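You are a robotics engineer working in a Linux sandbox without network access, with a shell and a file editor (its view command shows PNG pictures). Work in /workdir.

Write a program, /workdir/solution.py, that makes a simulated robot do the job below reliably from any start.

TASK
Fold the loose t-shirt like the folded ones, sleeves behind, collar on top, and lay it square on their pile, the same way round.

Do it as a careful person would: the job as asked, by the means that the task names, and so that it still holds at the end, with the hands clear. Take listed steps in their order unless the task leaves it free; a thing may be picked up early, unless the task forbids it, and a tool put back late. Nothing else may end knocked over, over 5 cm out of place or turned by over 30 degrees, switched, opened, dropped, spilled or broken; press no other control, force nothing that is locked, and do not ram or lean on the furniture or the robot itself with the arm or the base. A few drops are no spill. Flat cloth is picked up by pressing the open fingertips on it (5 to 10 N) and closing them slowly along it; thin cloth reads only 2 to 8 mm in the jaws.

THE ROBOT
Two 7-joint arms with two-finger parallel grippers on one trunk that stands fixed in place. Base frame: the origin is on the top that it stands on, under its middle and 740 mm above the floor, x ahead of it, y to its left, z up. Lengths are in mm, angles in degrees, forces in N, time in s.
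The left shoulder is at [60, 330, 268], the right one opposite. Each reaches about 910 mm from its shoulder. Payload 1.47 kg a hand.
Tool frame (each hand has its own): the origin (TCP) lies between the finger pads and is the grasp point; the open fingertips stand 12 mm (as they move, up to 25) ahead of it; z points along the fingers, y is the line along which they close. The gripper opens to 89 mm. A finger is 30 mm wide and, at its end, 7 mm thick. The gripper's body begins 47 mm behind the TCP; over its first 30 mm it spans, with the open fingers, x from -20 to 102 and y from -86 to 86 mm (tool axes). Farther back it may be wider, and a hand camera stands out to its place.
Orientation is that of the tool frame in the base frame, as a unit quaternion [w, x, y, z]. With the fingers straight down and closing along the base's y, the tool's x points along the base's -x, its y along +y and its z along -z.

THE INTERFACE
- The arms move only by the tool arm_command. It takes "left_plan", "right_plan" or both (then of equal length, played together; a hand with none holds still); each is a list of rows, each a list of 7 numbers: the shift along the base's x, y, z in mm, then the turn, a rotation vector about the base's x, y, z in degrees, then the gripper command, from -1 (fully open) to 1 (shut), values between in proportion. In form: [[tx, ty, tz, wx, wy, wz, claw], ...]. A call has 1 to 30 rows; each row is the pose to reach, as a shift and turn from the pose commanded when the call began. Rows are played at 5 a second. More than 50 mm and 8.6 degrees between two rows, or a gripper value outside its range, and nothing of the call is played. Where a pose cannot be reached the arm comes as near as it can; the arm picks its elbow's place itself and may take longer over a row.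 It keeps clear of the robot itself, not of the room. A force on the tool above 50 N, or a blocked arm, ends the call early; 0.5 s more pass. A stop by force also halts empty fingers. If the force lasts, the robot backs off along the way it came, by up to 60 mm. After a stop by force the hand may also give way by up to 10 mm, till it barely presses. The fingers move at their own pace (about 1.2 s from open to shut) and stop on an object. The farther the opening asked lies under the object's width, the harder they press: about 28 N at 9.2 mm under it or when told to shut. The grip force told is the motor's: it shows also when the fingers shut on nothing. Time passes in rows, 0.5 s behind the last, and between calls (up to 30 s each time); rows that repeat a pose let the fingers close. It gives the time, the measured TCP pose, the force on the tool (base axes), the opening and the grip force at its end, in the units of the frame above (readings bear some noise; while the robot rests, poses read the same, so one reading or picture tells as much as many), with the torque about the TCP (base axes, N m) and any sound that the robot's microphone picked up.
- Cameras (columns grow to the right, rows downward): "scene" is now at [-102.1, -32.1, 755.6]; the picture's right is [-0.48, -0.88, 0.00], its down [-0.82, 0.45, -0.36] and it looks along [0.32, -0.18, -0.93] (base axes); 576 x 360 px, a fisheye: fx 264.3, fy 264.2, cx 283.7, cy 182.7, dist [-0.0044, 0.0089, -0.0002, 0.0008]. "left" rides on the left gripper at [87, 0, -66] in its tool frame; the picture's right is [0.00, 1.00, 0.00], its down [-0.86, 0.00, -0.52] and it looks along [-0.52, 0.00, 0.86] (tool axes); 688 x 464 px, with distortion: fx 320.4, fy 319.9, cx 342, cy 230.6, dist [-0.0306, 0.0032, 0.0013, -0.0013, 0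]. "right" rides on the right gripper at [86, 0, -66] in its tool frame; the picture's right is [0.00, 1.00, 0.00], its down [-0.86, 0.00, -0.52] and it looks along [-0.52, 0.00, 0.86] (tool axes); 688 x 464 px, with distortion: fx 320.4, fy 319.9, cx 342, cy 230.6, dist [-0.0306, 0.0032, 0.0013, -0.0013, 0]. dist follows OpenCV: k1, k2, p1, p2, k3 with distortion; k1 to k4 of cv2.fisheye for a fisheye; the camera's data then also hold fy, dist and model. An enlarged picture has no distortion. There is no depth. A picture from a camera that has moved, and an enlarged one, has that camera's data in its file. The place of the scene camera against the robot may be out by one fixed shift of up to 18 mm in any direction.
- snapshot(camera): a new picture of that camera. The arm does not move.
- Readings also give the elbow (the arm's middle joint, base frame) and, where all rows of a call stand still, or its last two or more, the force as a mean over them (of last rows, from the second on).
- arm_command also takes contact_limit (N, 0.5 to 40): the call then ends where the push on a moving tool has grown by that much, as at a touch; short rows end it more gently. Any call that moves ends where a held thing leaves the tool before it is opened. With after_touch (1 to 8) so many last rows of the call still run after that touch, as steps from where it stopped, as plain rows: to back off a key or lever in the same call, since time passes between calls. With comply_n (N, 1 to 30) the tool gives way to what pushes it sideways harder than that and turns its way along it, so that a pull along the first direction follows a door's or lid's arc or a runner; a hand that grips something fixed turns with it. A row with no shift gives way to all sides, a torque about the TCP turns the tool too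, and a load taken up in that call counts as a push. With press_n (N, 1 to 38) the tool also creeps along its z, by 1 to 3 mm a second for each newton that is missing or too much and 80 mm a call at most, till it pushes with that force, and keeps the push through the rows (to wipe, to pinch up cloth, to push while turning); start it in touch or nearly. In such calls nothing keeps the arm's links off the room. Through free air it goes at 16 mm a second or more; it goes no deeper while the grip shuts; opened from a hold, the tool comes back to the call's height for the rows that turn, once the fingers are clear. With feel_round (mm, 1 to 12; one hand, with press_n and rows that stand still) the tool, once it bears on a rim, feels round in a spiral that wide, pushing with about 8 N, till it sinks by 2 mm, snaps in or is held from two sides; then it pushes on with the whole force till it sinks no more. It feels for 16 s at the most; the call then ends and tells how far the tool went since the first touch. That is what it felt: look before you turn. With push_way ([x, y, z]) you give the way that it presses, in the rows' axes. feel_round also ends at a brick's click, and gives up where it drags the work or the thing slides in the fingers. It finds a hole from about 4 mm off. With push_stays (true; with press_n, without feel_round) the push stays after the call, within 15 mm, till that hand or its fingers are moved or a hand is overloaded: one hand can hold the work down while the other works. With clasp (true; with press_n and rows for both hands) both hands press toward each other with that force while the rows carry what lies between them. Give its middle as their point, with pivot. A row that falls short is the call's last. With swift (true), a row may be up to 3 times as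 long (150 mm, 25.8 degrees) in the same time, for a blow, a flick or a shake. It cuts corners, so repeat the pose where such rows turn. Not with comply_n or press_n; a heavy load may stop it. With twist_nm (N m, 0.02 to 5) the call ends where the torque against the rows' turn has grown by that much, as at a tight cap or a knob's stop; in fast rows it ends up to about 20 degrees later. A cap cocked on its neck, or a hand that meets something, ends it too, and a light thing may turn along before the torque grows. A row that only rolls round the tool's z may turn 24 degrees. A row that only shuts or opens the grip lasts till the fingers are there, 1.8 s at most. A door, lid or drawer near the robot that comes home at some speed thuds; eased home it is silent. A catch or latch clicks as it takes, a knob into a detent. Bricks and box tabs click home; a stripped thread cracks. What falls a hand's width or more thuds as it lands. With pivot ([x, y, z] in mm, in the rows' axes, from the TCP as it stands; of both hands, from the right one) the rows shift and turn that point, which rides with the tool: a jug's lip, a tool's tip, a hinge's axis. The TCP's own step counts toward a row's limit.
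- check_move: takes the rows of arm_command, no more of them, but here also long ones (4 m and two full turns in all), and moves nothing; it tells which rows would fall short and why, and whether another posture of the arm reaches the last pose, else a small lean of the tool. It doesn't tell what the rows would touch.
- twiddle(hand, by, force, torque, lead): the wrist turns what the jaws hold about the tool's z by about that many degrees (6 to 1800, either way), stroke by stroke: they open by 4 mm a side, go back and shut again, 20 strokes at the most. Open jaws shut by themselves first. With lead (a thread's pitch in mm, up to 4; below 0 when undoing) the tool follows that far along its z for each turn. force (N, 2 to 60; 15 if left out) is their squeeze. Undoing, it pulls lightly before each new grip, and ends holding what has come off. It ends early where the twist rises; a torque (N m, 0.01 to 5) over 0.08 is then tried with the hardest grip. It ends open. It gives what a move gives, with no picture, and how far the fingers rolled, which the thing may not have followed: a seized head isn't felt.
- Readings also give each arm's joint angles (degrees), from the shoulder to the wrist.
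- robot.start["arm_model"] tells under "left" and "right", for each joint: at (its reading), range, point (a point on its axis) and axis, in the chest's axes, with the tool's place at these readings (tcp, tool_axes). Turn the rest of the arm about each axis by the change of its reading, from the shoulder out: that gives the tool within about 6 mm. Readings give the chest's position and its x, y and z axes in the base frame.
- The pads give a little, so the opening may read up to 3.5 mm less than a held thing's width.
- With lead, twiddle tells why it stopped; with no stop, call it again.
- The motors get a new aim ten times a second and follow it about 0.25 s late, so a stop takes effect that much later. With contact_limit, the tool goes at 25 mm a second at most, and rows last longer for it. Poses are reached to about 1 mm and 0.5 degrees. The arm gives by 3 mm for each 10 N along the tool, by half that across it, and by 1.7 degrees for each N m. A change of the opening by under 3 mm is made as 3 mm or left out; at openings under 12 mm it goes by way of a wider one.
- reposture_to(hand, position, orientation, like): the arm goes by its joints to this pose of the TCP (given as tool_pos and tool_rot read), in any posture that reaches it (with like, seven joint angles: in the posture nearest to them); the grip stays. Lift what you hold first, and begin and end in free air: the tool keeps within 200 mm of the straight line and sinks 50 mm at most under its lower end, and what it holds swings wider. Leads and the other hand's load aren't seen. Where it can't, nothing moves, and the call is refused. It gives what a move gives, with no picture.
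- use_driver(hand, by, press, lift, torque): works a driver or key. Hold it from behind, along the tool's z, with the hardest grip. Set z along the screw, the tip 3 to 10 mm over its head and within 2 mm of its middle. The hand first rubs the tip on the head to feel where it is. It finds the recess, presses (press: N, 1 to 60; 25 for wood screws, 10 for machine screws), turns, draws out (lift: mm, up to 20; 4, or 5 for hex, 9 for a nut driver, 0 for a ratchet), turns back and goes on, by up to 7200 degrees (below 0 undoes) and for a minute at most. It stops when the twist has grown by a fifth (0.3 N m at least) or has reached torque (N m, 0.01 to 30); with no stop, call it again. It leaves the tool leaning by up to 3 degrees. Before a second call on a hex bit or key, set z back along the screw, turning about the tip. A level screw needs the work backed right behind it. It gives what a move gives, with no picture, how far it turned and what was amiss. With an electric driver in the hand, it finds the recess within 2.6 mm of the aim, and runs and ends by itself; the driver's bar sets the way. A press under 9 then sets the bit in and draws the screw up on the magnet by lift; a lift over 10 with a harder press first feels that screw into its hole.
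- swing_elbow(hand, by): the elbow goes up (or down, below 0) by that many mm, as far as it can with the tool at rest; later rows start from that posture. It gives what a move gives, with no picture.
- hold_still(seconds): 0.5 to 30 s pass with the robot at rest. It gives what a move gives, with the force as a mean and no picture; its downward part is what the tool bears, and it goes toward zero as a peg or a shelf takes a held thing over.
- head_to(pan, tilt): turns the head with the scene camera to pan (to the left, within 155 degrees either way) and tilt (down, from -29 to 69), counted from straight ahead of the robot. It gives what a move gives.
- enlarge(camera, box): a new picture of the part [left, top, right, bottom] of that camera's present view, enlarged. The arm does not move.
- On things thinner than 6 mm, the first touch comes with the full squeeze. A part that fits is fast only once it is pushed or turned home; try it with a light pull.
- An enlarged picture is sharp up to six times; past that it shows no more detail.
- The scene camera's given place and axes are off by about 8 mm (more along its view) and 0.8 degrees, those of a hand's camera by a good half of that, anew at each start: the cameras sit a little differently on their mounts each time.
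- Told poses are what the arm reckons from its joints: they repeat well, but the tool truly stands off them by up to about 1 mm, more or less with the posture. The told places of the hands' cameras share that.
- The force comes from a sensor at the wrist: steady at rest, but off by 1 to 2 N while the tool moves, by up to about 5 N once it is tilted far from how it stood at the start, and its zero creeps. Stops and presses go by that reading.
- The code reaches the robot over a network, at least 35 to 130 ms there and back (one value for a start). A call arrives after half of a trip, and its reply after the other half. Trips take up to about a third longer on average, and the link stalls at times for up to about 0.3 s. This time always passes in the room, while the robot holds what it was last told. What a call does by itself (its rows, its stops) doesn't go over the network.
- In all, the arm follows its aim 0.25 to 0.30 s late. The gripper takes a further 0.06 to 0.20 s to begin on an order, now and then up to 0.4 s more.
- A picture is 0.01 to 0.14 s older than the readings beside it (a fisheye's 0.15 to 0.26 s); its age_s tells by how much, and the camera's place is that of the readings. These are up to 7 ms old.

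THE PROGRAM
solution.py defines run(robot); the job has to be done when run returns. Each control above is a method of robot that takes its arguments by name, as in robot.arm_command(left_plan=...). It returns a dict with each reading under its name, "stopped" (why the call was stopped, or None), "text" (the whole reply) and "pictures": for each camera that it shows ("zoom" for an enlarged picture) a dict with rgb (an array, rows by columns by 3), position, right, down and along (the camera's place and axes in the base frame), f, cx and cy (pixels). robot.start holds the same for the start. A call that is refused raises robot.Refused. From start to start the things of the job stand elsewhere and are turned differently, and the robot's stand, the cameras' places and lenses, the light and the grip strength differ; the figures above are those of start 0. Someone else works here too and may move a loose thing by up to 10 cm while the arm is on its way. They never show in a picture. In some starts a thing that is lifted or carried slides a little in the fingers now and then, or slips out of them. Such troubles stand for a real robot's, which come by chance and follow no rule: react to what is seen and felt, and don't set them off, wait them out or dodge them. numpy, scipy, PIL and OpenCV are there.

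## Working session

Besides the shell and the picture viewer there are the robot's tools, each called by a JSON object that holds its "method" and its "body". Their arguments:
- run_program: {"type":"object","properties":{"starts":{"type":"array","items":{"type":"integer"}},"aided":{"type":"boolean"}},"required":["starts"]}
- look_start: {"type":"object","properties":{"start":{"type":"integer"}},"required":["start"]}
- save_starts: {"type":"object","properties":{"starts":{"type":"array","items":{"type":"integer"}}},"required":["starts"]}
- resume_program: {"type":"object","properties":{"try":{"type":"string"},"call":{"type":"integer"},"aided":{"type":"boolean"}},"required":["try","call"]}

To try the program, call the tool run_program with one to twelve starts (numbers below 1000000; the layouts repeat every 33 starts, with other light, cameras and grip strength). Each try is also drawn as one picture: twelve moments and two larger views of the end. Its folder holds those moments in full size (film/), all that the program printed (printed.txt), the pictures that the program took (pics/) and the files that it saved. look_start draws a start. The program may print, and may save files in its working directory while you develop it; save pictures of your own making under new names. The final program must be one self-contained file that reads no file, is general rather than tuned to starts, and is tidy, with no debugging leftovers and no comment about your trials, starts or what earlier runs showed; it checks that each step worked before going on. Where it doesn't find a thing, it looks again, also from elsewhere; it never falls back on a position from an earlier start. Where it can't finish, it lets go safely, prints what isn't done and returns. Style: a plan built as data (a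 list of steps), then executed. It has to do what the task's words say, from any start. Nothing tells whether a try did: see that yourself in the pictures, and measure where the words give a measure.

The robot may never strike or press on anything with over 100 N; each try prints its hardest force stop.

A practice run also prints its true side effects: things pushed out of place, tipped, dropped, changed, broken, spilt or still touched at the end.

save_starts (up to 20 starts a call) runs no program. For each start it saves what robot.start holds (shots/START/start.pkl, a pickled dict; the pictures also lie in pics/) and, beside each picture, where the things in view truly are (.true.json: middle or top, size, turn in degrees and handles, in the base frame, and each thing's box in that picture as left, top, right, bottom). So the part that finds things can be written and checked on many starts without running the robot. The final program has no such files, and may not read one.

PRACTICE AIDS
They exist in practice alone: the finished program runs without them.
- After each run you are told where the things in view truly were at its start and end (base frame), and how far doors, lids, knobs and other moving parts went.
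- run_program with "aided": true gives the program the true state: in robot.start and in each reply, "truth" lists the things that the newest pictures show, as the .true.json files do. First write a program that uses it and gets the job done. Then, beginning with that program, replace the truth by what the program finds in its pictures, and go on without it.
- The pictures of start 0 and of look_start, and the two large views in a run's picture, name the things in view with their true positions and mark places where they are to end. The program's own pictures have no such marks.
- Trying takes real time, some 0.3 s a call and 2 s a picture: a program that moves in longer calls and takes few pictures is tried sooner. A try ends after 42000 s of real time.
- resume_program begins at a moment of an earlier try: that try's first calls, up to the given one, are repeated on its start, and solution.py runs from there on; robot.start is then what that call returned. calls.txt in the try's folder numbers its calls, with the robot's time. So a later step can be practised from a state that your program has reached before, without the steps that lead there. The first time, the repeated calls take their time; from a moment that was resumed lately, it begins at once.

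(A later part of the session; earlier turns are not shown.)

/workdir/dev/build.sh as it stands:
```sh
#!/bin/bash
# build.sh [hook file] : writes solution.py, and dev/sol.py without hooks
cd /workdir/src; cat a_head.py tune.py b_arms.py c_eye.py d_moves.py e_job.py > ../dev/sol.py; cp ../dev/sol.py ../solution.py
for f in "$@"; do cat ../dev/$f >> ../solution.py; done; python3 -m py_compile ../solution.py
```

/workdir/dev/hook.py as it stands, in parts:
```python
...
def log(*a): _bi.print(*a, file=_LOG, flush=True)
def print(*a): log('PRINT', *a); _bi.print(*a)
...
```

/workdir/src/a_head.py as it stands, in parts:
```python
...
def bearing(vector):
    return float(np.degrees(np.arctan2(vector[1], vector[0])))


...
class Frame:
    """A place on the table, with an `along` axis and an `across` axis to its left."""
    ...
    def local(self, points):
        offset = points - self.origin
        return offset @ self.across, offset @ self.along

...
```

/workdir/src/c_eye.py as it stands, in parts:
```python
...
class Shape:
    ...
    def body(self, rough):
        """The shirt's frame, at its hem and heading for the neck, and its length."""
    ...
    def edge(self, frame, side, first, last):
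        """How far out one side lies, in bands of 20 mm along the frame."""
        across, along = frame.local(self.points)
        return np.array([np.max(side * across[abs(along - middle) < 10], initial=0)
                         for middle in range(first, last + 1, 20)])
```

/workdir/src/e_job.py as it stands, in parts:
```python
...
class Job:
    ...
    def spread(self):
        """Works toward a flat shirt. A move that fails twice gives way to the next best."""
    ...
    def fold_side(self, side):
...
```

```bash
cd /workdir && cat dev/zoom.py dev/top.py dev/fin.py dev/half.py dev/sub.py dev/all.sh dev/ev.py dev/seq.py
```

```text
"""zoom.py run cell items... : item = start:map (negative from the end) or start:p (last picture of the pile), '/' starts a row"""
import sys; from rl import *; import sol
run=sys.argv[1]; cell=float(sys.argv[2]); rows=[[]]
for it in sys.argv[3:]:
    if it=='/': rows.append([]); continue
    s,m=it.split(':'); r=run
    if '_' in s: r,s=s.split('_')
    d=f'/workdir/runs/{r}_start{s}'; half=160
    try:
        if m[0]=='p':
            st=[eval(l[7:],dict(np=np,F=F,array=np.array)) for l in open(d+'/log.txt') if l.startswith(' STATE')][-1]
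            V=View(load(sorted(glob.glob(d+'/pics/*t.png'))[-int(m[1:] or 1)]),np.array(st['error'])); z=65; mid=V.position[:2]
        else:
            fs=sorted(glob.glob(d+'/m*.pkl')); S,t=pk(fs[int(m)-(int(m)>0)]); V=S.view; z=15; mid=S.middle
            if np.ptp(S.points[:,0])>330: mid=mid+(90,0)
        sol.CELL=cell; c,col=V.colours(mid,half,z); sol.CELL=2
        red=np.median(col[...,0][col[...,0]>1.6*col[...,1]]); im=np.clip(col[::-1,::-1,::-1]*185/red,0,255).astype(np.uint8).copy()
    except Exception as e: print(it,repr(e)); n=len(np.arange(-half,half,cell)); im=np.zeros((n,n,3),np.uint8)
    cv2.putText(im,it,(2,12),0,.4,(0,0,0),3); cv2.putText(im,it,(2,12),0,.4,(0,255,255),1); rows[-1].append(im)
n=max(map(len,rows)); cv2.imwrite('/workdir/view/a.png',np.vstack([np.hstack(r+[r[0]*0]*(n-len(r))) for r in rows]))
"""top.py run cell items: maps at pile height, turned so that the collar is down; pile outline drawn"""
import sys; from rl import *; import sol
run=sys.argv[1]; cell=float(sys.argv[2]); rows=[[]]
for it in sys.argv[3:]:
    if it=='/': rows.append([]); continue
    s,m=it.split(':'); r=run
    if '_' in s: r,s=s.split('_')
    fs=sorted(glob.glob(f'/workdir/runs/{r}_start{s}/m*.pkl')); S,t=pk(fs[int(m)-(int(m)>0)]); V=S.view
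    L=open(f'/workdir/runs/{r}_start{s}/log.txt').read(); P=eval(re.findall(r' PILE (F\(.*?\))',L)[-1]) if int(m)>0 else S.box(range(90,271))[0]
    sol.CELL=cell; c,col=V.colours(P.origin,150,55); sol.CELL=2
    red=np.median(col[...,0][col[...,0]>1.6*col[...,1]]); im=np.clip(col[::-1,::-1,::-1]*185/red,0,255).astype(np.uint8).copy()
    q=((c[-1,-1]-pile_corners(P)[[0,1,3,2]])/cell)[:,::-1].astype(np.int32); cv2.polylines(im,[q],1,(0,255,0),1)
    cv2.putText(im,it,(2,12),0,.4,(0,0,0),3); cv2.putText(im,it,(2,12),0,.4,(0,255,255),1); rows[-1].append(im)
n=max(map(len,rows)); cv2.imwrite('/workdir/view/a.png',np.vstack([np.hstack(r+[r[0]*0]*(n-len(r))) for r in rows]))
"""fin.py run starts: the shirt's true box against the top of the pile, from aided logs"""
import sys; from rl import *
for d in sorted(glob.glob(f'/workdir/runs/{sys.argv[1]}_start*'),key=lambda d:int(re.findall(r'start(\d+)',d)[0])):
    L=open(d+'/log.txt').read(); m=re.search(r'^END.*?(\{.*)',L,re.M)
    if not m: continue
    T=eval(m[1]); t=T['tee']; P=Frame(T['top']['centre'][:2],T['top']['yaw']+90)
    if norm(P.origin-t['centre'][:2])>80: continue
    c=np.array(t['corners']); a,l=P.local(c[:,:2]); e=norm(c[1:3,:2]-c[:2,:2]); k=re.findall(r'plan \S+ stack cost.*',L)
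    print(d.split('start')[-1],'size',np.sort(e).round(),'across',np.sort(a).round(),'along',np.sort(l).round(),'neck',np.round(P.local(np.array(t['neck'][:2]))),t['neck'][2],'top',t['top_z'],re.findall(r'pc[\d.]+',k[-1]) if k else '')
if len(sys.argv)>2: print(T)
import sys; from rl import *
for d in sorted(glob.glob(f'/workdir/runs/{sys.argv[1]}_start*')):
    L=open(d+'/log.txt').read()
    for f in sorted(glob.glob(d+'/m*fold_half.png')):
        m,call=map(int,re.findall(r'/m(\d+)_(\d+)',f)[0]); S0,t0=pk(f'{d}/m{m-1:02d}.pkl'); S,t=pk(f'{d}/m{m:02d}.pkl')
        if not t or not S.face_up or S0.face_up: continue
        end=pickle.load(open(f'{d}/m{m:02d}.pkl','rb'))[2]
        seg=L[L.index(f' SHAPE m{m-1} '):L.index(f' SHAPE m{m} ')]
        R=[(float(a),float(b),float(g1),float(g2)) for a,g1,b,g2 in re.findall(r'arm_ .*? l\[(-?\d+),.*? g([\d.]+).*? r\[(-?\d+),.*? g([\d.]+)',seg)]
        grip=[r for r in R if r[2]<12][0]; rel=[r for r in R if 15<r[2]<40 and r[0]<grip[0]-100][-1]
        h0=np.mean(t0['own_corners'][:2],0)[0]; h1=np.mean(t['own_corners'][:2],0)[0]; B,w,l=S.box(range(150,211)); x=S.points[:,0]
        print(d[14:],'end %.0f'%end,'x0 %.0f..%.0f'%(S0.points[:,0].min(),S0.points[:,0].max()),'grip %.0f'%np.mean(grip[:2]),grip[2:],'left at %.0f'%np.mean(rel[:2]),'hem %.0f>%.0f (%+.0f)'%(h0,h1,h1-h0),'neck %.0f>%.0f'%(t0['neck'][0],t['neck'][0]),'packet %.0f..%.0f'%(x.min(),x.max()),'box %.0fx%.0f %.0f'%(w,l,B.heading%360),'tips',[int(B.local(np.array(c[:2]))[0]) for c in t['own_corners'][2:]],'out',np.round([-min(B.local(S.points)[0]),max(B.local(S.points)[0])]))
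def sub(fn,*pairs):
    fn='/workdir/'+fn; s=open(fn).read()
    for p in pairs:
        if len(p)==2:
            assert s.count(p[0])==1,(fn,p[0],s.count(p[0])); s=s.replace(*p)
        else:
            a=s.index(p[0]); b=s.index(p[1],a) if p[1] else len(s); s=s[:a]+p[2]+s[b:]
    open(fn,'w').write(s)
#!/bin/bash
cd /workdir/dev; bash build.sh
export OMP_NUM_THREADS=1 OPENBLAS_NUM_THREADS=1
python3 mock.py 0 1 2 3 4 5 6 7 8 9 10 11 12 13 14 15 "$@" > m1.txt & python3 mock.py 16 17 18 19 20 21 22 23 24 26 27 28 29 30 31 32 "$@" > m2.txt; wait; cat m1.txt m2.txt
"""ev.py run start [from-pattern] [n]: condensed log"""
import sys,re
L=open(f'/workdir/runs/{sys.argv[1]}_start{sys.argv[2]}/log.txt').read().split('\n')
pat=sys.argv[3]; a,b=(int(x) for x in sys.argv[4:6]); i=[k for k,l in enumerate(L) if re.search(pat,l)]
i=i[int(sys.argv[6]) if len(sys.argv)>6 else 0]
for l in L[max(i-a,0):i+b+1]:
    if l.startswith(' STATE'): l=re.sub(r"'(hand|error|table_end|walled)': (\[.*?\]|[^,]*), |np.float64|'",'',l)
    print(re.sub(r' r\d+ t[\d.]+|; the commanded.*','',l)[:210])
"""seq.py run width ncols starts[:first[:last]]: maps with true hem corners (blue), sleeve tips (yellow), neck (white)"""
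import sys; from rl import *; import sol
run,w,n=sys.argv[1],int(sys.argv[2]),int(sys.argv[3]); rows=[]
for it in sys.argv[4:]:
    s,a,b=(it.split(':')+['',''])[:3]; r=run
    if '_' in s: r,s=s.split('_')
    fs=sorted(glob.glob(f'/workdir/runs/{r}_start{s}/m*.pkl')); a=int(a or 1); fs=fs[a-1 if a>0 else a:int(b) if b else None]; ims=[]
    for f in fs:
        v,p,end,z0,t=pickle.load(open(f,'rb')); V=View(v['picture']); vars(V).update(v)
        mid=np.array([310.,0]); sol.CELL=760/w; c,col=V.colours(mid,380,z0); k=sol.CELL; sol.CELL=2
        im=np.clip(col*200/max(np.percentile(col,85),30),0,255).astype(np.uint8)[::-1,::-1,::-1].copy()
        if t:
            for p,colr in zip([*t['own_corners'],t['neck']],[(255,80,0)]*2+[(0,255,255)]*2+[(255,255,255)]):
                q=((c[-1,-1]-p[:2])/k)[::-1].astype(int); cv2.circle(im,tuple(map(int,q)),3,colr,-1 if p[2]<12 else 1)
        im=im[int(90/k):int(660/k),:w]; lab=s+' '+glob.glob(f[:-4]+'_*.png')[0].split('/')[-1][1:-4]
        cv2.putText(im,lab,(2,12),0,.4,(0,0,0),3); cv2.putText(im,lab,(2,12),0,.4,(0,255,255),1); ims.append(im)
    for i in range(0,len(ims),n): rows.append(np.hstack((ims[i:i+n]+[ims[0]*0]*n)[:n]))
cv2.imwrite('/workdir/view/a.png',np.vstack(rows))
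```

```bash
cd /workdir/dev && bash build.sh && python3 fin.py 018; python3 fin.py 020; python3 half.py 020; ls ../runs/020_start2 ../runs/020_start4 | grep png
```

```text
5 size [173. 222.] across [-95. -92.  76.  92.] along [-124. -122.   75.  100.] neck [-23. 100.] 43.0 top 76.0 ['pc1.6', 'pc1.6']
9 size [188. 195.] across [-90. -75.  90. 110.] along [-108. -108.   86.  118.] neck [ 15. 114.] 42.0 top 81.0 ['pc0.4', 'pc4.9']
10 size [174. 227.] across [-100.  -72.   72.  101.] along [-123. -111.   77.  103.] neck [14. 86.] 44.0 top 87.0 ['pc5.6', 'pc3.2']
17 size [179. 194.] across [-82. -68. 102. 109.] along [-112. -110.   82.  108.] neck [ 20. 106.] 47.0 top 82.0 ['pc0.4', 'pc3.4']
24 size [172. 200.] across [-85. -77.  95. 101.] along [-118. -108.   92.  101.] neck [  5. 102.] 43.0 top 75.0 ['pc0.4', 'pc2.2']
27 size [193. 212.] across [-106.  -88.   87.   90.] along [-114. -110.   95.   97.] neck [  1. 106.] 43.0 top 75.0 ['pc3.1', 'pc4.8']
4 size [178. 216.] across [-88. -82.  87.  95.] along [-116. -111.  100.  113.] neck [  6. 113.] 44.0 top 75.0 ['pc0.8', 'pc2.5']
020_start10 end 614 x0 84..520 grip 488 (3.7, 2.2) left at 94 hem 105>134 (+30) neck 510>81 packet 56..308 box 191x215 192 tips [-79, 53] out [ 99. 103.]
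020_start11 end 456 x0 40..478 grip 448 (4.0, 2.0) left at 180 hem 57>215 (+158) neck 462>191 packet 142..390 box 226x213 191 tips [-76, 128] out [123. 128.]
020_start2 end 506 x0 62..502 grip 468 (5.5, 3.5) left at 188 hem 81>226 (+144) neck 484>163 packet 150..388 box 184x226 184 tips [-81, 80] out [96. 99.]
020_start22 end 616 x0 83..517 grip 487 (4.5, 3.5) left at 89 hem 98>126 (+28) neck 506>72 packet 49..297 box 186x218 189 tips [-71, 86] out [ 98. 105.]
020_start4 end 504 x0 67..499 grip 466 (6.0, 4.0) left at 186 hem 80>226 (+147) neck 485>161 packet 135..387 box 182x229 186 tips [-75, 103] out [101. 108.]
film.png
m01_33_spread.png
m02_43_spread.png
m03_56_spread.png
m04_70_spread.png
m05_81_fold_side.png
m06_93_fold_side.png
m07_105_fold_half.png
m08_120_inspect.png
m09_126_restore_pile.png
film.png
m01_21_spread.png
m02_32_spread.png
m03_45_spread.png
m04_59_spread.png
m05_72_spread.png
m06_86_spread.png
m07_97_fold_side.png
m08_108_fold_side.png
m09_121_fold_half.png
m10_135_stack.png
```

```bash
cd /workdir/dev && python3 fin.py 020 x | tail -1; python3 zoom.py 020 0.9 2:4 2:5 2:6 2:7 / 4:7 4:8 4:9 4:10 / 11:-4 11:-3 11:-2 11:-1
```

```text
{'tee': {'name': 'embroidered red t-shirt', 'centre': [289.0, -10.0, 14.0], 'corners': [[379.0, 86.0, 21.0], [178.0, 75.0, 17.0], [198.0, -98.0, 13.0], [386.0, -99.0, 20.0]], 'top_z': 42.0, 'own_corners': [[208.0, -59.0, 13.0], [218.0, 17.0, 9.0], [237.0, 69.0, 17.0], [318.0, -142.0, 1.0]], 'lies_open': 0.29, 'neck': [193.0, -1.0, 4.0]}, 'top': {'name': 'folded red t-shirt', 'centre': [281.0, 512.0, 31.0], 'size': [189.0, 229.0, 21.0], 'yaw': 124.0, 'tilt': 0, 'foot_top_z': [21.0, 42.0]}, 'low': {'name': 'folded red t-shirt', 'centre': [286.0, 514.0, 10.0], 'size': [189.0, 229.0, 21.0], 'yaw': 121.0, 'tilt': 0, 'foot_top_z':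 [-2.0, 22.0]}}
```

View /workdir/view/a.png

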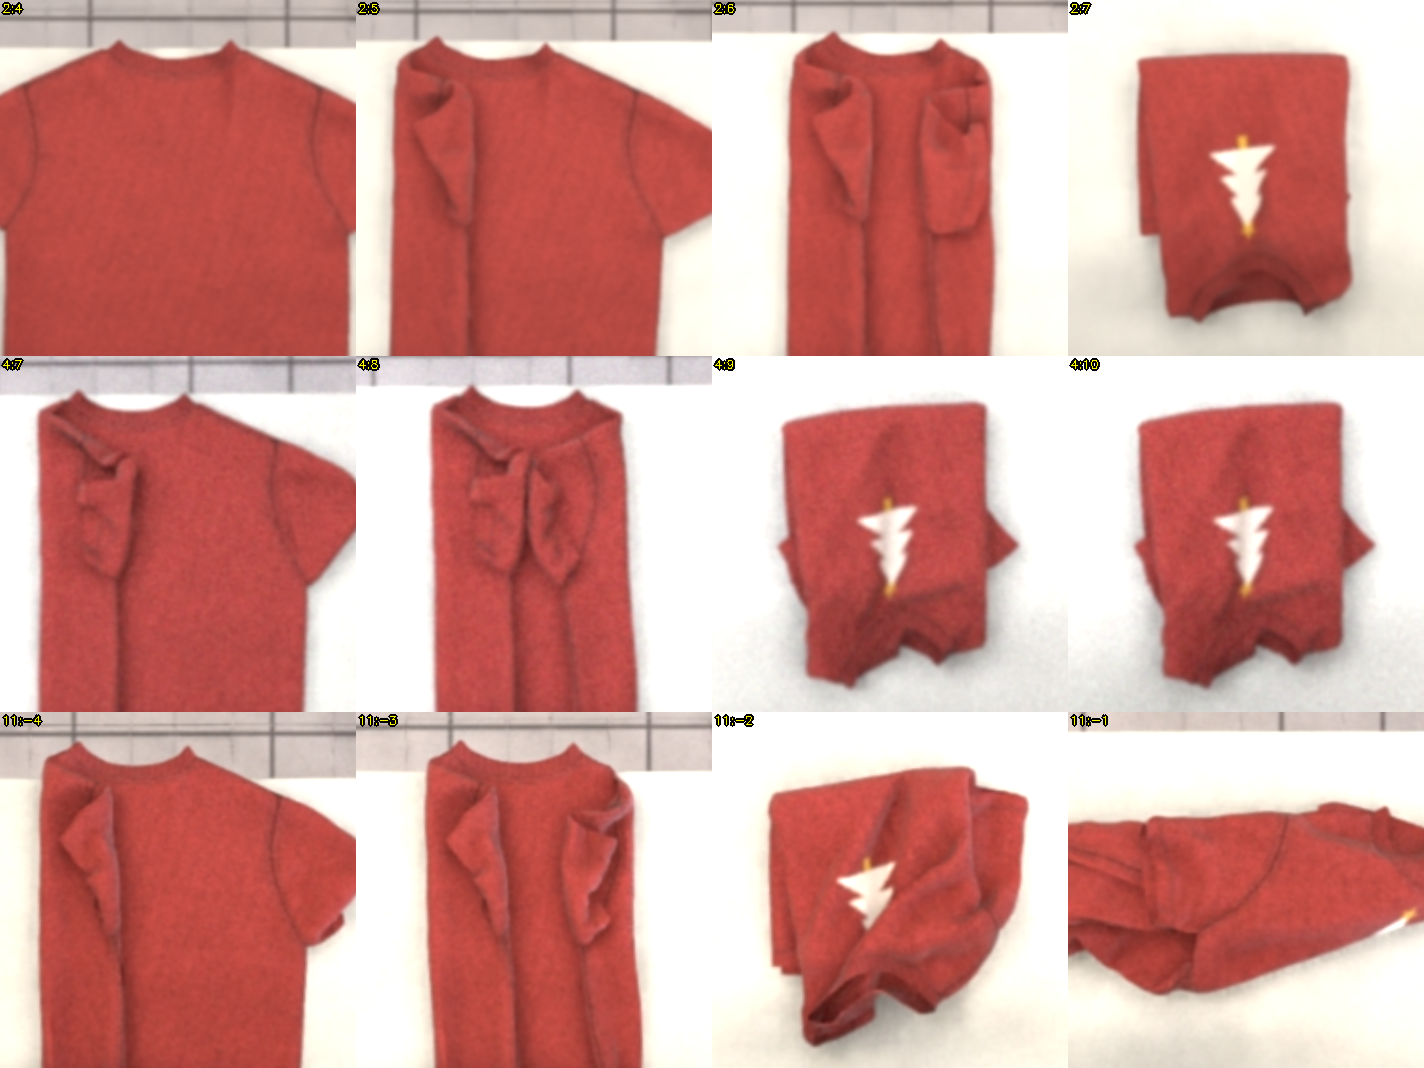

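```bash
cd /workdir/runs && for d in 018_* 020_* 017_*; do echo $d $(ls $d | grep -E 'inspect|restore' | sed 's/_.*_/ /;s/.png//' | tr '\n' ' '); done; cat ../dev/rl.py
```

```text
018_start10 m10 inspect m11 pile
018_start11
018_start15
018_start17 m09 inspect m10 pile
018_start21
018_start24 m09 inspect m10 pile
018_start27 m11 inspect m12 pile m13 pile
018_start30
018_start4
018_start5 m12 inspect m13 pile
018_start7
018_start9 m09 inspect m10 pile m11 pile
020_start10
020_start11
020_start15
020_start2 m08 inspect m09 pile
020_start21
020_start22
020_start27
020_start28
020_start30
020_start4
020_start7
020_start9
017_start0
017_start1
017_start10
017_start16
017_start17
017_start18
017_start22
017_start24
017_start3
017_start4
017_start5
017_start6
"""helpers to reload what a run saw"""
import re,glob,numpy as np
from sol import *
from geo import load
F=lambda x,y,h:Frame((x,y),h)
Frame.__repr__ = lambda f: f"F({f.origin[0]:.1f},{f.origin[1]:.1f},{f.heading:.1f})"
np.set_printoptions(precision=1,suppress=True,linewidth=220)
def shapes(d):
    """[(map number, call, state, truth text)]"""
    out=[]; st=None
    for l in open(d+'/log.txt'):
        if l.startswith(' STATE'): st=eval(l[7:],dict(np=np,F=F,array=np.array))
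        m=re.match(r' PILE (F\(.*?\))',l)
        if m and st: st=dict(st,pile=eval(m[1]))
        m=re.match(r' SHAPE m(\d+) #(\d+).*?whole\w+ (.*)',l)
        if m: out.append((int(m[1]),int(m[2]),st,m[3]))
    return out
def view(d,call,st):
    f=glob.glob(f'{d}/pics/{call:03d}_*.png')[0]; return View(load(f),np.array(st['error'])*(st['hand'] in f))
def shape(d,m,z=6):
    _,call,st,t=[s for s in shapes(d) if s[0]==m][0]; return Shape(view(d,call,st),st['pile'],st['table_end'],z),st,t
import pickle
def pk(f,z=None):
    v,p,end,z0,t=pickle.load(open(f,'rb')); V=View(v['picture']); vars(V).update(v); return Shape(V,p and Frame(*p),end,z0 if z is None else z),t
```

```bash
cd /workdir/dev && python3 top.py 018 0.9 10:10 17:9 24:9 27:11 / 5:12 9:9 020_2:8 && cp ../view/a.png ../view/b.png; python3 zoom.py 018 1.4 10:8 17:7 24:7 27:9 5:10 9:7 / 10:9 17:8 24:8 27:10 5:11 9:8; python3 half.py 018
```

```text
018_start10 end 614 x0 85..515 grip 484 (6.3, 2.2) left at 132 hem 96>158 (+62) neck 504>101 packet 79..323 box 184x221 188 tips [-83, 82] out [99. 98.]
018_start17 end 504 x0 66..502 grip 471 (6.9, 3.6) left at 194 hem 77>223 (+146) neck 488>164 packet 157..389 box 181x222 186 tips [-99, 64] out [106.  99.]
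018_start24 end 504 x0 64..500 grip 468 (6.5, 3.6) left at 195 hem 77>228 (+152) neck 483>154 packet 139..389 box 192x233 187 tips [-108, 73] out [112. 102.]
018_start27 end 456 x0 36..468 grip 434 (6.5, 5.9) left at 196 hem 53>224 (+171) neck 449>155 packet 142..382 box 183x225 182 tips [-95, 106] out [101. 112.]
018_start5 end 614 x0 141..573 grip 532 (6.5, 3.6) left at 158 hem 153>179 (+26) neck 550>138 packet 120..354 box 192x217 183 tips [-93, 92] out [104. 106.]
018_start7 end 594 x0 59..497 grip 465 (4.5, 3.6) left at 74 hem 72>100 (+28) neck 483>47 packet 37..273 box 188x225 179 tips [-107, 67] out [111.  99.]
018_start9 end 454 x0 32..468 grip 434 (6.7, 4.5) left at 192 hem 56>226 (+170) neck 454>158 packet 138..386 box 182x228 184 tips [-93, 92] out [ 96. 101.]
```

View /workdir/view/b.png

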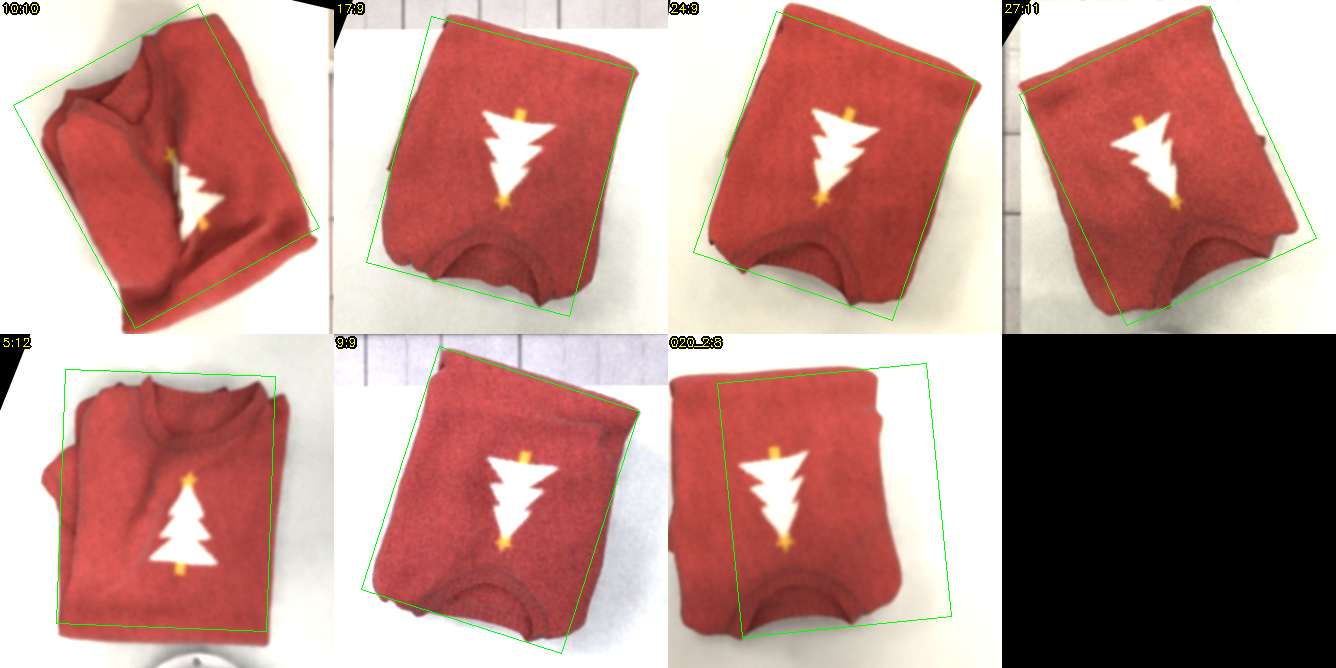

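View /workdir/view/a.png

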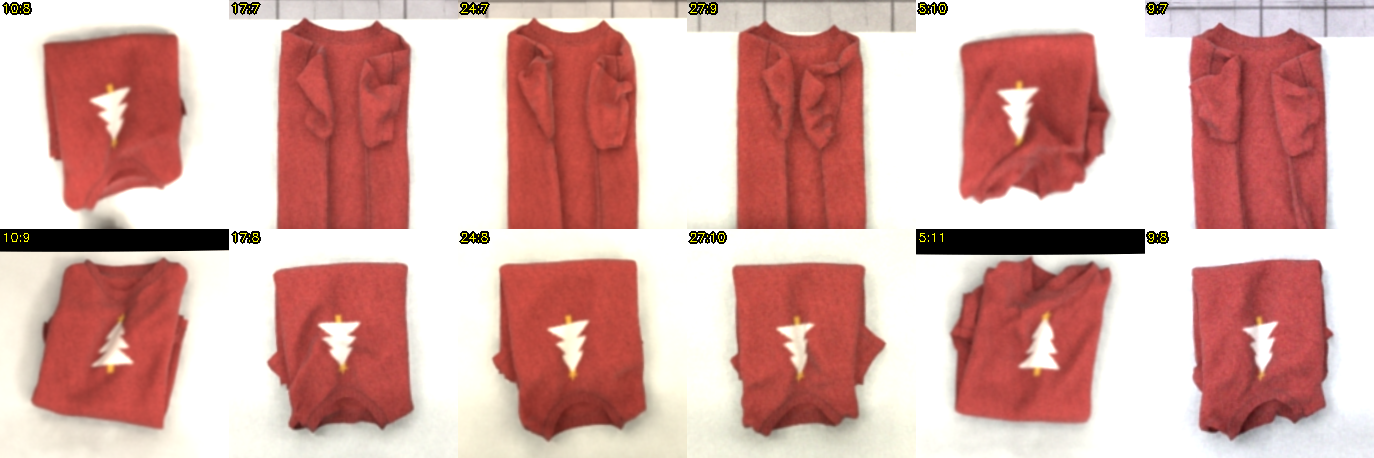

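```bash
cd /workdir/dev && cat > sidef.py <<'E'
"""side folds: where the sleeve was pinched and left, against the collar tips before and after"""
import sys; from rl import *
def tipsof(S,t):
    n=np.array(t['neck'][:2]); out=[]
    for s in (1,-1):
        p=S.points[(s*(S.points[:,1]-n[1])>15)&(s*(S.points[:,1]-n[1])<75)]; out.append(p[p[:,0]>p[:,0].max()-4].mean(0))
    return Frame(np.mean(out,0),bearing(out[0]-out[1])-90)
for run in sys.argv[1:]:
  for d in sorted(glob.glob(f'/workdir/runs/{run}_start*')):
    L=open(d+'/log.txt').read()
    for f in sorted(glob.glob(d+'/m*fold_side.png')):
        m,call=map(int,re.findall(r'/m(\d+)_(\d+)',f)[0]); S0,t0=pk(f'{d}/m{m-1:02d}.pkl'); S,t=pk(f'{d}/m{m:02d}.pkl')
        seg=L[L.index(f' SHAPE m{m-1} '):L.index(f' SHAPE m{m} ')]
        R=[[float(x) for x in r] for r in re.findall(r'arm_ .*? l\[(-?\d+),(-?\d+),.*? g([\d.]+).*? r\[(-?\d+),(-?\d+),.*? g([\d.]+)',seg)]
        g=[r for r in R if r[2]<12]
        if not g or 'PRINT' in seg or not t or not t0: continue
        g=g[0]; k=0 if g[0]>g[3] else 3; e=R[-1]; A,B=tipsof(S0,t0),tipsof(S,t); s=np.sign(g[k+1]-A.origin[1])
        h0,h1=[X.points[abs(X.points[:,0]-X.points[:,0].min()-60)<20][:,1] for X in (S0,S)]
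        o=lambda h:(-s*h).max()*-s
        a=Frame(A.origin,0); b=Frame(B.origin,0)
        print(d[14:].replace('start',''),'LR'[int(s<0)],'gap',g[k+2],'pinch',np.round(a.local(np.array(g[k:k+2]))),'left',np.round(b.local(np.array(e[k:k+2]))),'collar turn %.0f>%.0f'%(A.heading,B.heading),'moved',(B.origin-A.origin).round(),'hem moved %.0f'%(o(h1)-o(h0)),'edge',S.edge(b,s,-400,-20)[[0,5,10,13,15,16,17,18,19]].round().astype(int),'tip',[np.round(b.local(np.array(c[:2]))).tolist()+[c[2]] for c in t['own_corners'][2:] if abs(c[1]-B.origin[1])<150 and s*(c[1]-B.origin[1])>0])
E
python3 sidef.py 018 020 | sed 's/\.0//g;s/\. / /g;s/\.\]/]/g;s/  */ /g' | sort -k2,2 -s
```

```text
018_10 L gap 4.8 pinch [161 -98] left [ 39 -89] collar turn -3>-2 moved [-8 1] hem moved 21 edge [74 76 76 76 78 78 78 78 76] tip [[51, -130, 22]]
018_17 L gap 6.4 pinch [170 -90] left [ 36 -84] collar turn 1>-2 moved [-10 11] hem moved 22 edge [86 88 88 86 86 86 86 84 82] tip [[38, -68, 14]]
018_24 L gap 6.5 pinch [ 166 -101] left [ 38 -93] collar turn -0>-1 moved [-9 5] hem moved 20 edge [85 87 85 85 85 85 85 85 83] tip [[55, -67, 10]]
018_27 L gap 6.5 pinch [167 -88] left [ 34 -77] collar turn -0>-4 moved [-11 10] hem moved 23 edge [84 86 86 86 86 86 84 84 84] tip [[38, -63, 14]]
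018_5 L gap 6 pinch [ 156 -112] left [ 32 -92] collar turn 3>2 moved [-9 4] hem moved 21 edge [47 57 65 71 75 79 81 83 85] tip [[14, -113, 27]]
018_7 L gap 4.8 pinch [170 -90] left [ 36 -88] collar turn -4>-5 moved [-3 11] hem moved 20 edge [90 88 90 90 90 90 90 90 88] tip [[39, -113, 9]]
018_9 L gap 3.8 pinch [167 -98] left [ 37 -88] collar turn -3>-5 moved [-9 7] hem moved 28 edge [82 86 88 88 88 90 90 90 86] tip [[81, -73, 16]]
020_10 L gap 2.2 pinch [ 185 -113] left [-11 -98] collar turn 4>2 moved [-3 4] hem moved 19 edge [52 64 66 68 70 70 70 70 68] tip [[9, -100, 19]]
020_11 L gap 6.8 pinch [ 166 -104] left [ 36 -98] collar turn 1>-2 moved [-5 8] hem moved 25 edge [81 79 81 81 82 82 82 82 80] tip [[44, -68, 14]]
020_15 L gap 2.4 pinch [ 211 -105] left [ 12 -106] collar turn -0>-3 moved [-7 7] hem moved 22 edge [104 104 100 98 96 96 94 94 90] tip [[25, -66, 19]]
020_2 L gap 4.8 pinch [169 -85] left [ 36 -80] collar turn -0>-5 moved [-8 9] hem moved 24 edge [86 90 88 88 86 86 86 86 84] tip [[51, -65, 13]]
020_22 L gap 7.7 pinch [153 -96] left [ 26 -87] collar turn 1>0 moved [-5 5] hem moved 21 edge [60 66 66 68 68 70 72 74 76] tip [[3, -100, 22]]
020_27 L gap 5.6 pinch [ 184 -105] left [ 16 -92] collar turn -2>-5 moved [-12 6] hem moved 20 edge [83 85 87 87 87 87 87 87 85] tip [[28, -56, 16]]
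020_28 L gap 2.1 pinch [ 206 -116] left [ 2 -106] collar turn -2>-4 moved [-10 12] hem moved 22 edge [83 85 85 83 83 83 81 79 79] tip [[15, -62, 18]]
020_30 L gap 7.1 pinch [171 -98] left [ 37 -96] collar turn -3>-4 moved [-7 13] hem moved 23 edge [89 87 87 85 85 85 85 83 83] tip [[33, -68, 14]]
020_4 L gap 4.4 pinch [ 183 -101] left [ 12 -92] collar turn -1>-2 moved [-9 10] hem moved 20 edge [77 81 81 81 81 81 81 83 83] tip [[27, -84, 13]]
020_9 L gap 5.1 pinch [ 173 -107] left [ 7 -92] collar turn 5>0 moved [-10 4] hem moved 26 edge [62 70 72 74 74 74 72 70 68] tip [[7, -63, 19]]
018_10 R gap 4.8 pinch [-180 -77] left [-44 -80] collar turn -2>-2 moved [ -4 -14] hem moved -19 edge [106 108 104 102 100 100 98 96 94] tip [[-66, -97, 22]]
018_17 R gap 3.2 pinch [-178 -83] left [-39 -81] collar turn -2>-2 moved [ -3 -17] hem moved -18 edge [89 93 95 91 95 95 95 95 91] tip [[-70, -106, 17]]
018_24 R gap 4.1 pinch [-178 -90] left [-40 -88] collar turn -1>-2 moved [ -5 -15] hem moved -21 edge [92 96 96 94 94 94 92 90 82] tip [[-77, -86, 25]]
018_27 R gap 5.6 pinch [-178 -74] left [-38 -75] collar turn -4>-3 moved [ -2 -17] hem moved -20 edge [91 91 91 89 88 88 88 86 82] tip [[-26, -82, 15]]
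018_5 R gap 4.8 pinch [-183 -66] left [-47 -80] collar turn 2>2 moved [ -1 -15] hem moved -18 edge [132 126 116 106 104 102 100 100 94] tip [[-71, -101, 16]]
018_7 R gap 3.9 pinch [-176 -87] left [-39 -85] collar turn -5>-3 moved [ -3 -14] hem moved -21 edge [87 89 91 91 93 93 97 97 91] tip [[-65, -114, 12]]
018_9 R gap 3.8 pinch [-176 -85] left [-41 -82] collar turn -5>-5 moved [ -6 -13] hem moved -21 edge [94 96 98 96 96 96 94 90 90] tip [[-69, -84, 15]]
020_10 R gap 1.9 pinch [-224 -83] left [-24 -94] collar turn 2>2 moved [-4 -8] hem moved -19 edge [133 125 121 115 117 117 115 109 101] tip [[-32, -126, 17]]
020_11 R gap 3.6 pinch [-182 -93] left [-52 -93] collar turn -2>-1 moved [-5 -8] hem moved -18 edge [111 111 107 105 105 105 105 103 91] tip [[-87, -88, 21]]
020_2 R gap 4 pinch [-176 -79] left [-37 -78] collar turn -5>-4 moved [ -3 -16] hem moved -18 edge [89 91 95 93 93 93 93 93 89] tip [[-71, -82, 15]]
020_22 R gap 4.5 pinch [-187 -74] left [-49 -81] collar turn 0>0 moved [ -1 -15] hem moved -19 edge [123 111 111 105 101 101 99 97 93] tip [[-73, -92, 15]]
020_30 R gap 4.8 pinch [-181 -97] left [-45 -94] collar turn -4>-3 moved [ -3 -13] hem moved -20 edge [96 96 94 92 92 92 92 90 88] tip [[-60, -81, 15]]
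020_4 R gap 6.4 pinch [-202 -86] left [-27 -86] collar turn -2>-2 moved [ -4 -13] hem moved -19 edge [101 99 97 93 91 91 89 87 87] tip [[-25, -79, 16]]
```

```bash
cd /workdir/dev && cat > slv.py <<'E'
import sys; from rl import *
for run in sys.argv[1:]:
  for d in sorted(glob.glob(f'/workdir/runs/{run}_start*')):
    for f in sorted(glob.glob(d+'/m*spread.png')):
        m,call=map(int,re.findall(r'/m(\d+)_(\d+)',f)[0]); S,t=pk(f'{d}/m{m:02d}.pkl')
        if len(S.points)*4<125000 or np.ptp(S.points[:,0])<400: continue
        B,l=S.body(Frame((60,0),0))
        print(d[14:].replace('start',''),m,B,round(l),*[S.edge(B,s,40,380)[[0,4,8,10,12,13,14,15,16,17]].round().astype(int) for s in (1,-1)]); break
E
python3 slv.py 018 020; python3 seq.py 020 340 4 2:3:3 4:3:3 7:3:3 9:3:3 10:3:3 11:3:3 15:3:3 21:3:3 22:3:3 27:3:3 28:3:3 30:3:3; python3 - <<'E'
import cv2,numpy as np
im=cv2.imread('/workdir/view/a.png'); t=np.split(im[:,:340],12); cv2.imwrite('/workdir/view/a.png',np.vstack([np.hstack(t[i:i+4]) for i in (0,4,8)]))
E
```

```text
018_10 5 F(94.8,8.0,2.3) 432 [158 155 149 148 172 173 182 182 179 166] [163 162 160 203 217 221 206 195 177 148]
018_17 5 F(83.5,10.3,-0.2) 430 [162 156 157 157 185 189 201 207 205 173] [158 158 159 159 199 217 221 221 201 169]
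018_24 5 F(73.2,6.3,0.3) 439 [158 156 151 151 171 185 197 209 212 176] [158 158 159 161 221 229 239 239 218 194]
018_27 7 F(53.7,8.9,0.3) 425 [158 155 151 151 180 192 204 212 206 166] [158 157 157 157 186 192 202 210 208 156]
018_5 5 F(97.7,0.4,0.7) 432 [155 162 168 180 199 213 219 219 206 178] [162 159 154 148 191 199 193 177 164 154]
018_7 5 F(72.9,7.4,0.0) 428 [157 157 159 161 189 191 193 195 193 181] [159 161 163 191 191 195 197 197 191 151]
018_9 5 F(46.1,9.7,0.6) 435 [161 154 152 151 197 219 234 232 206 182] [161 160 161 161 207 230 236 236 204 180]
020_10 4 F(99.9,9.8,0.6) 429 [154 161 164 168 189 201 205 205 199 173] [160 157 154 150 169 193 201 191 171 149]
020_11 4 F(47.6,5.0,0.7) 440 [158 157 156 155 172 186 198 210 214 195] [160 160 161 161 192 200 216 228 228 189]
020_15 4 F(50.2,2.6,0.9) 437 [159 156 153 154 179 193 199 199 198 196] [159 160 158 158 175 177 183 190 192 186]
020_2 4 F(85.6,-3.9,-0.1) 425 [163 157 153 153 184 196 210 218 206 168] [157 159 159 159 218 226 230 218 198 162]
020_21 4 F(103.3,1.3,-0.5) 420 [162 158 159 158 174 178 186 188 185 155] [154 162 163 210 228 228 190 172 149 125]
020_22 4 F(105.2,12.5,2.8) 434 [160 157 155 155 177 184 186 188 187 174] [164 168 170 169 210 222 215 194 181 160]
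020_27 4 F(40.1,7.7,-1.1) 439 [163 156 154 155 174 184 192 205 205 191] [155 158 160 160 184 196 204 209 213 177]
020_28 4 F(79.1,-8.4,1.3) 435 [158 154 154 153 182 182 187 197 201 188] [159 158 158 157 194 219 233 231 201 180]
020_30 4 F(85.6,4.5,1.3) 422 [158 150 148 149 176 190 199 205 203 158] [158 158 158 161 228 236 241 215 189 158]
020_4 4 F(82.5,3.3,2.7) 423 [153 151 149 147 171 182 191 200 200 165] [162 158 161 164 212 233 235 222 195 153]
020_7 4 F(77.6,11.8,2.0) 438 [155 156 160 162 173 178 183 188 190 189] [161 162 163 162 202 220 211 196 186 179]
020_9 4 F(49.4,4.5,1.2) 435 [156 157 155 154 171 180 188 196 201 195] [160 162 164 164 201 222 232 236 219 195]
```

View /workdir/view/a.png

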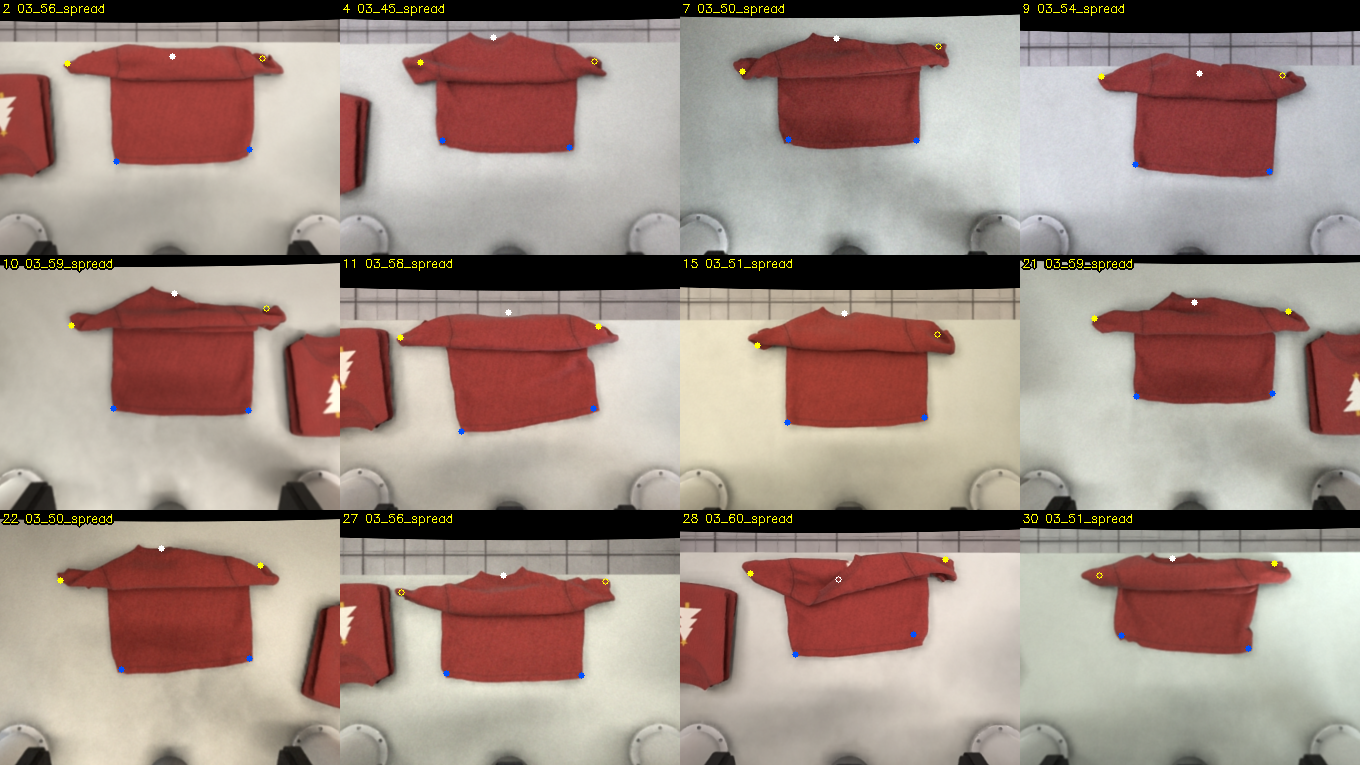

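```bash
cd /workdir/dev && cat > grid.py <<'E'
"""grid.py run width ncols start:map ... one map each"""
import sys,subprocess,cv2,numpy as np
run,w,n=sys.argv[1:4]; it=[f"{a.split(':')[0]}:{a.split(':')[1]}:{int(a.split(':')[1])+(int(a.split(':')[1])<0) or ''}" for a in sys.argv[4:]]; n=int(n)
subprocess.run(['python3','/workdir/dev/seq.py',run,w,'1',*it]); im=cv2.imread('/workdir/view/a.png'); t=np.split(im,len(it)); t+=[t[0]*0]*(-len(t)%n)
cv2.imwrite('/workdir/view/a.png',np.vstack([np.hstack(t[i:i+n]) for i in range(0,len(t),n)]))
E
python3 grid.py 020 360 4 2:4 4:4 7:4 9:4 10:4 11:4 15:4 21:4 22:4 27:4 018_5:5 018_10:5
```

```text
(no output)
```

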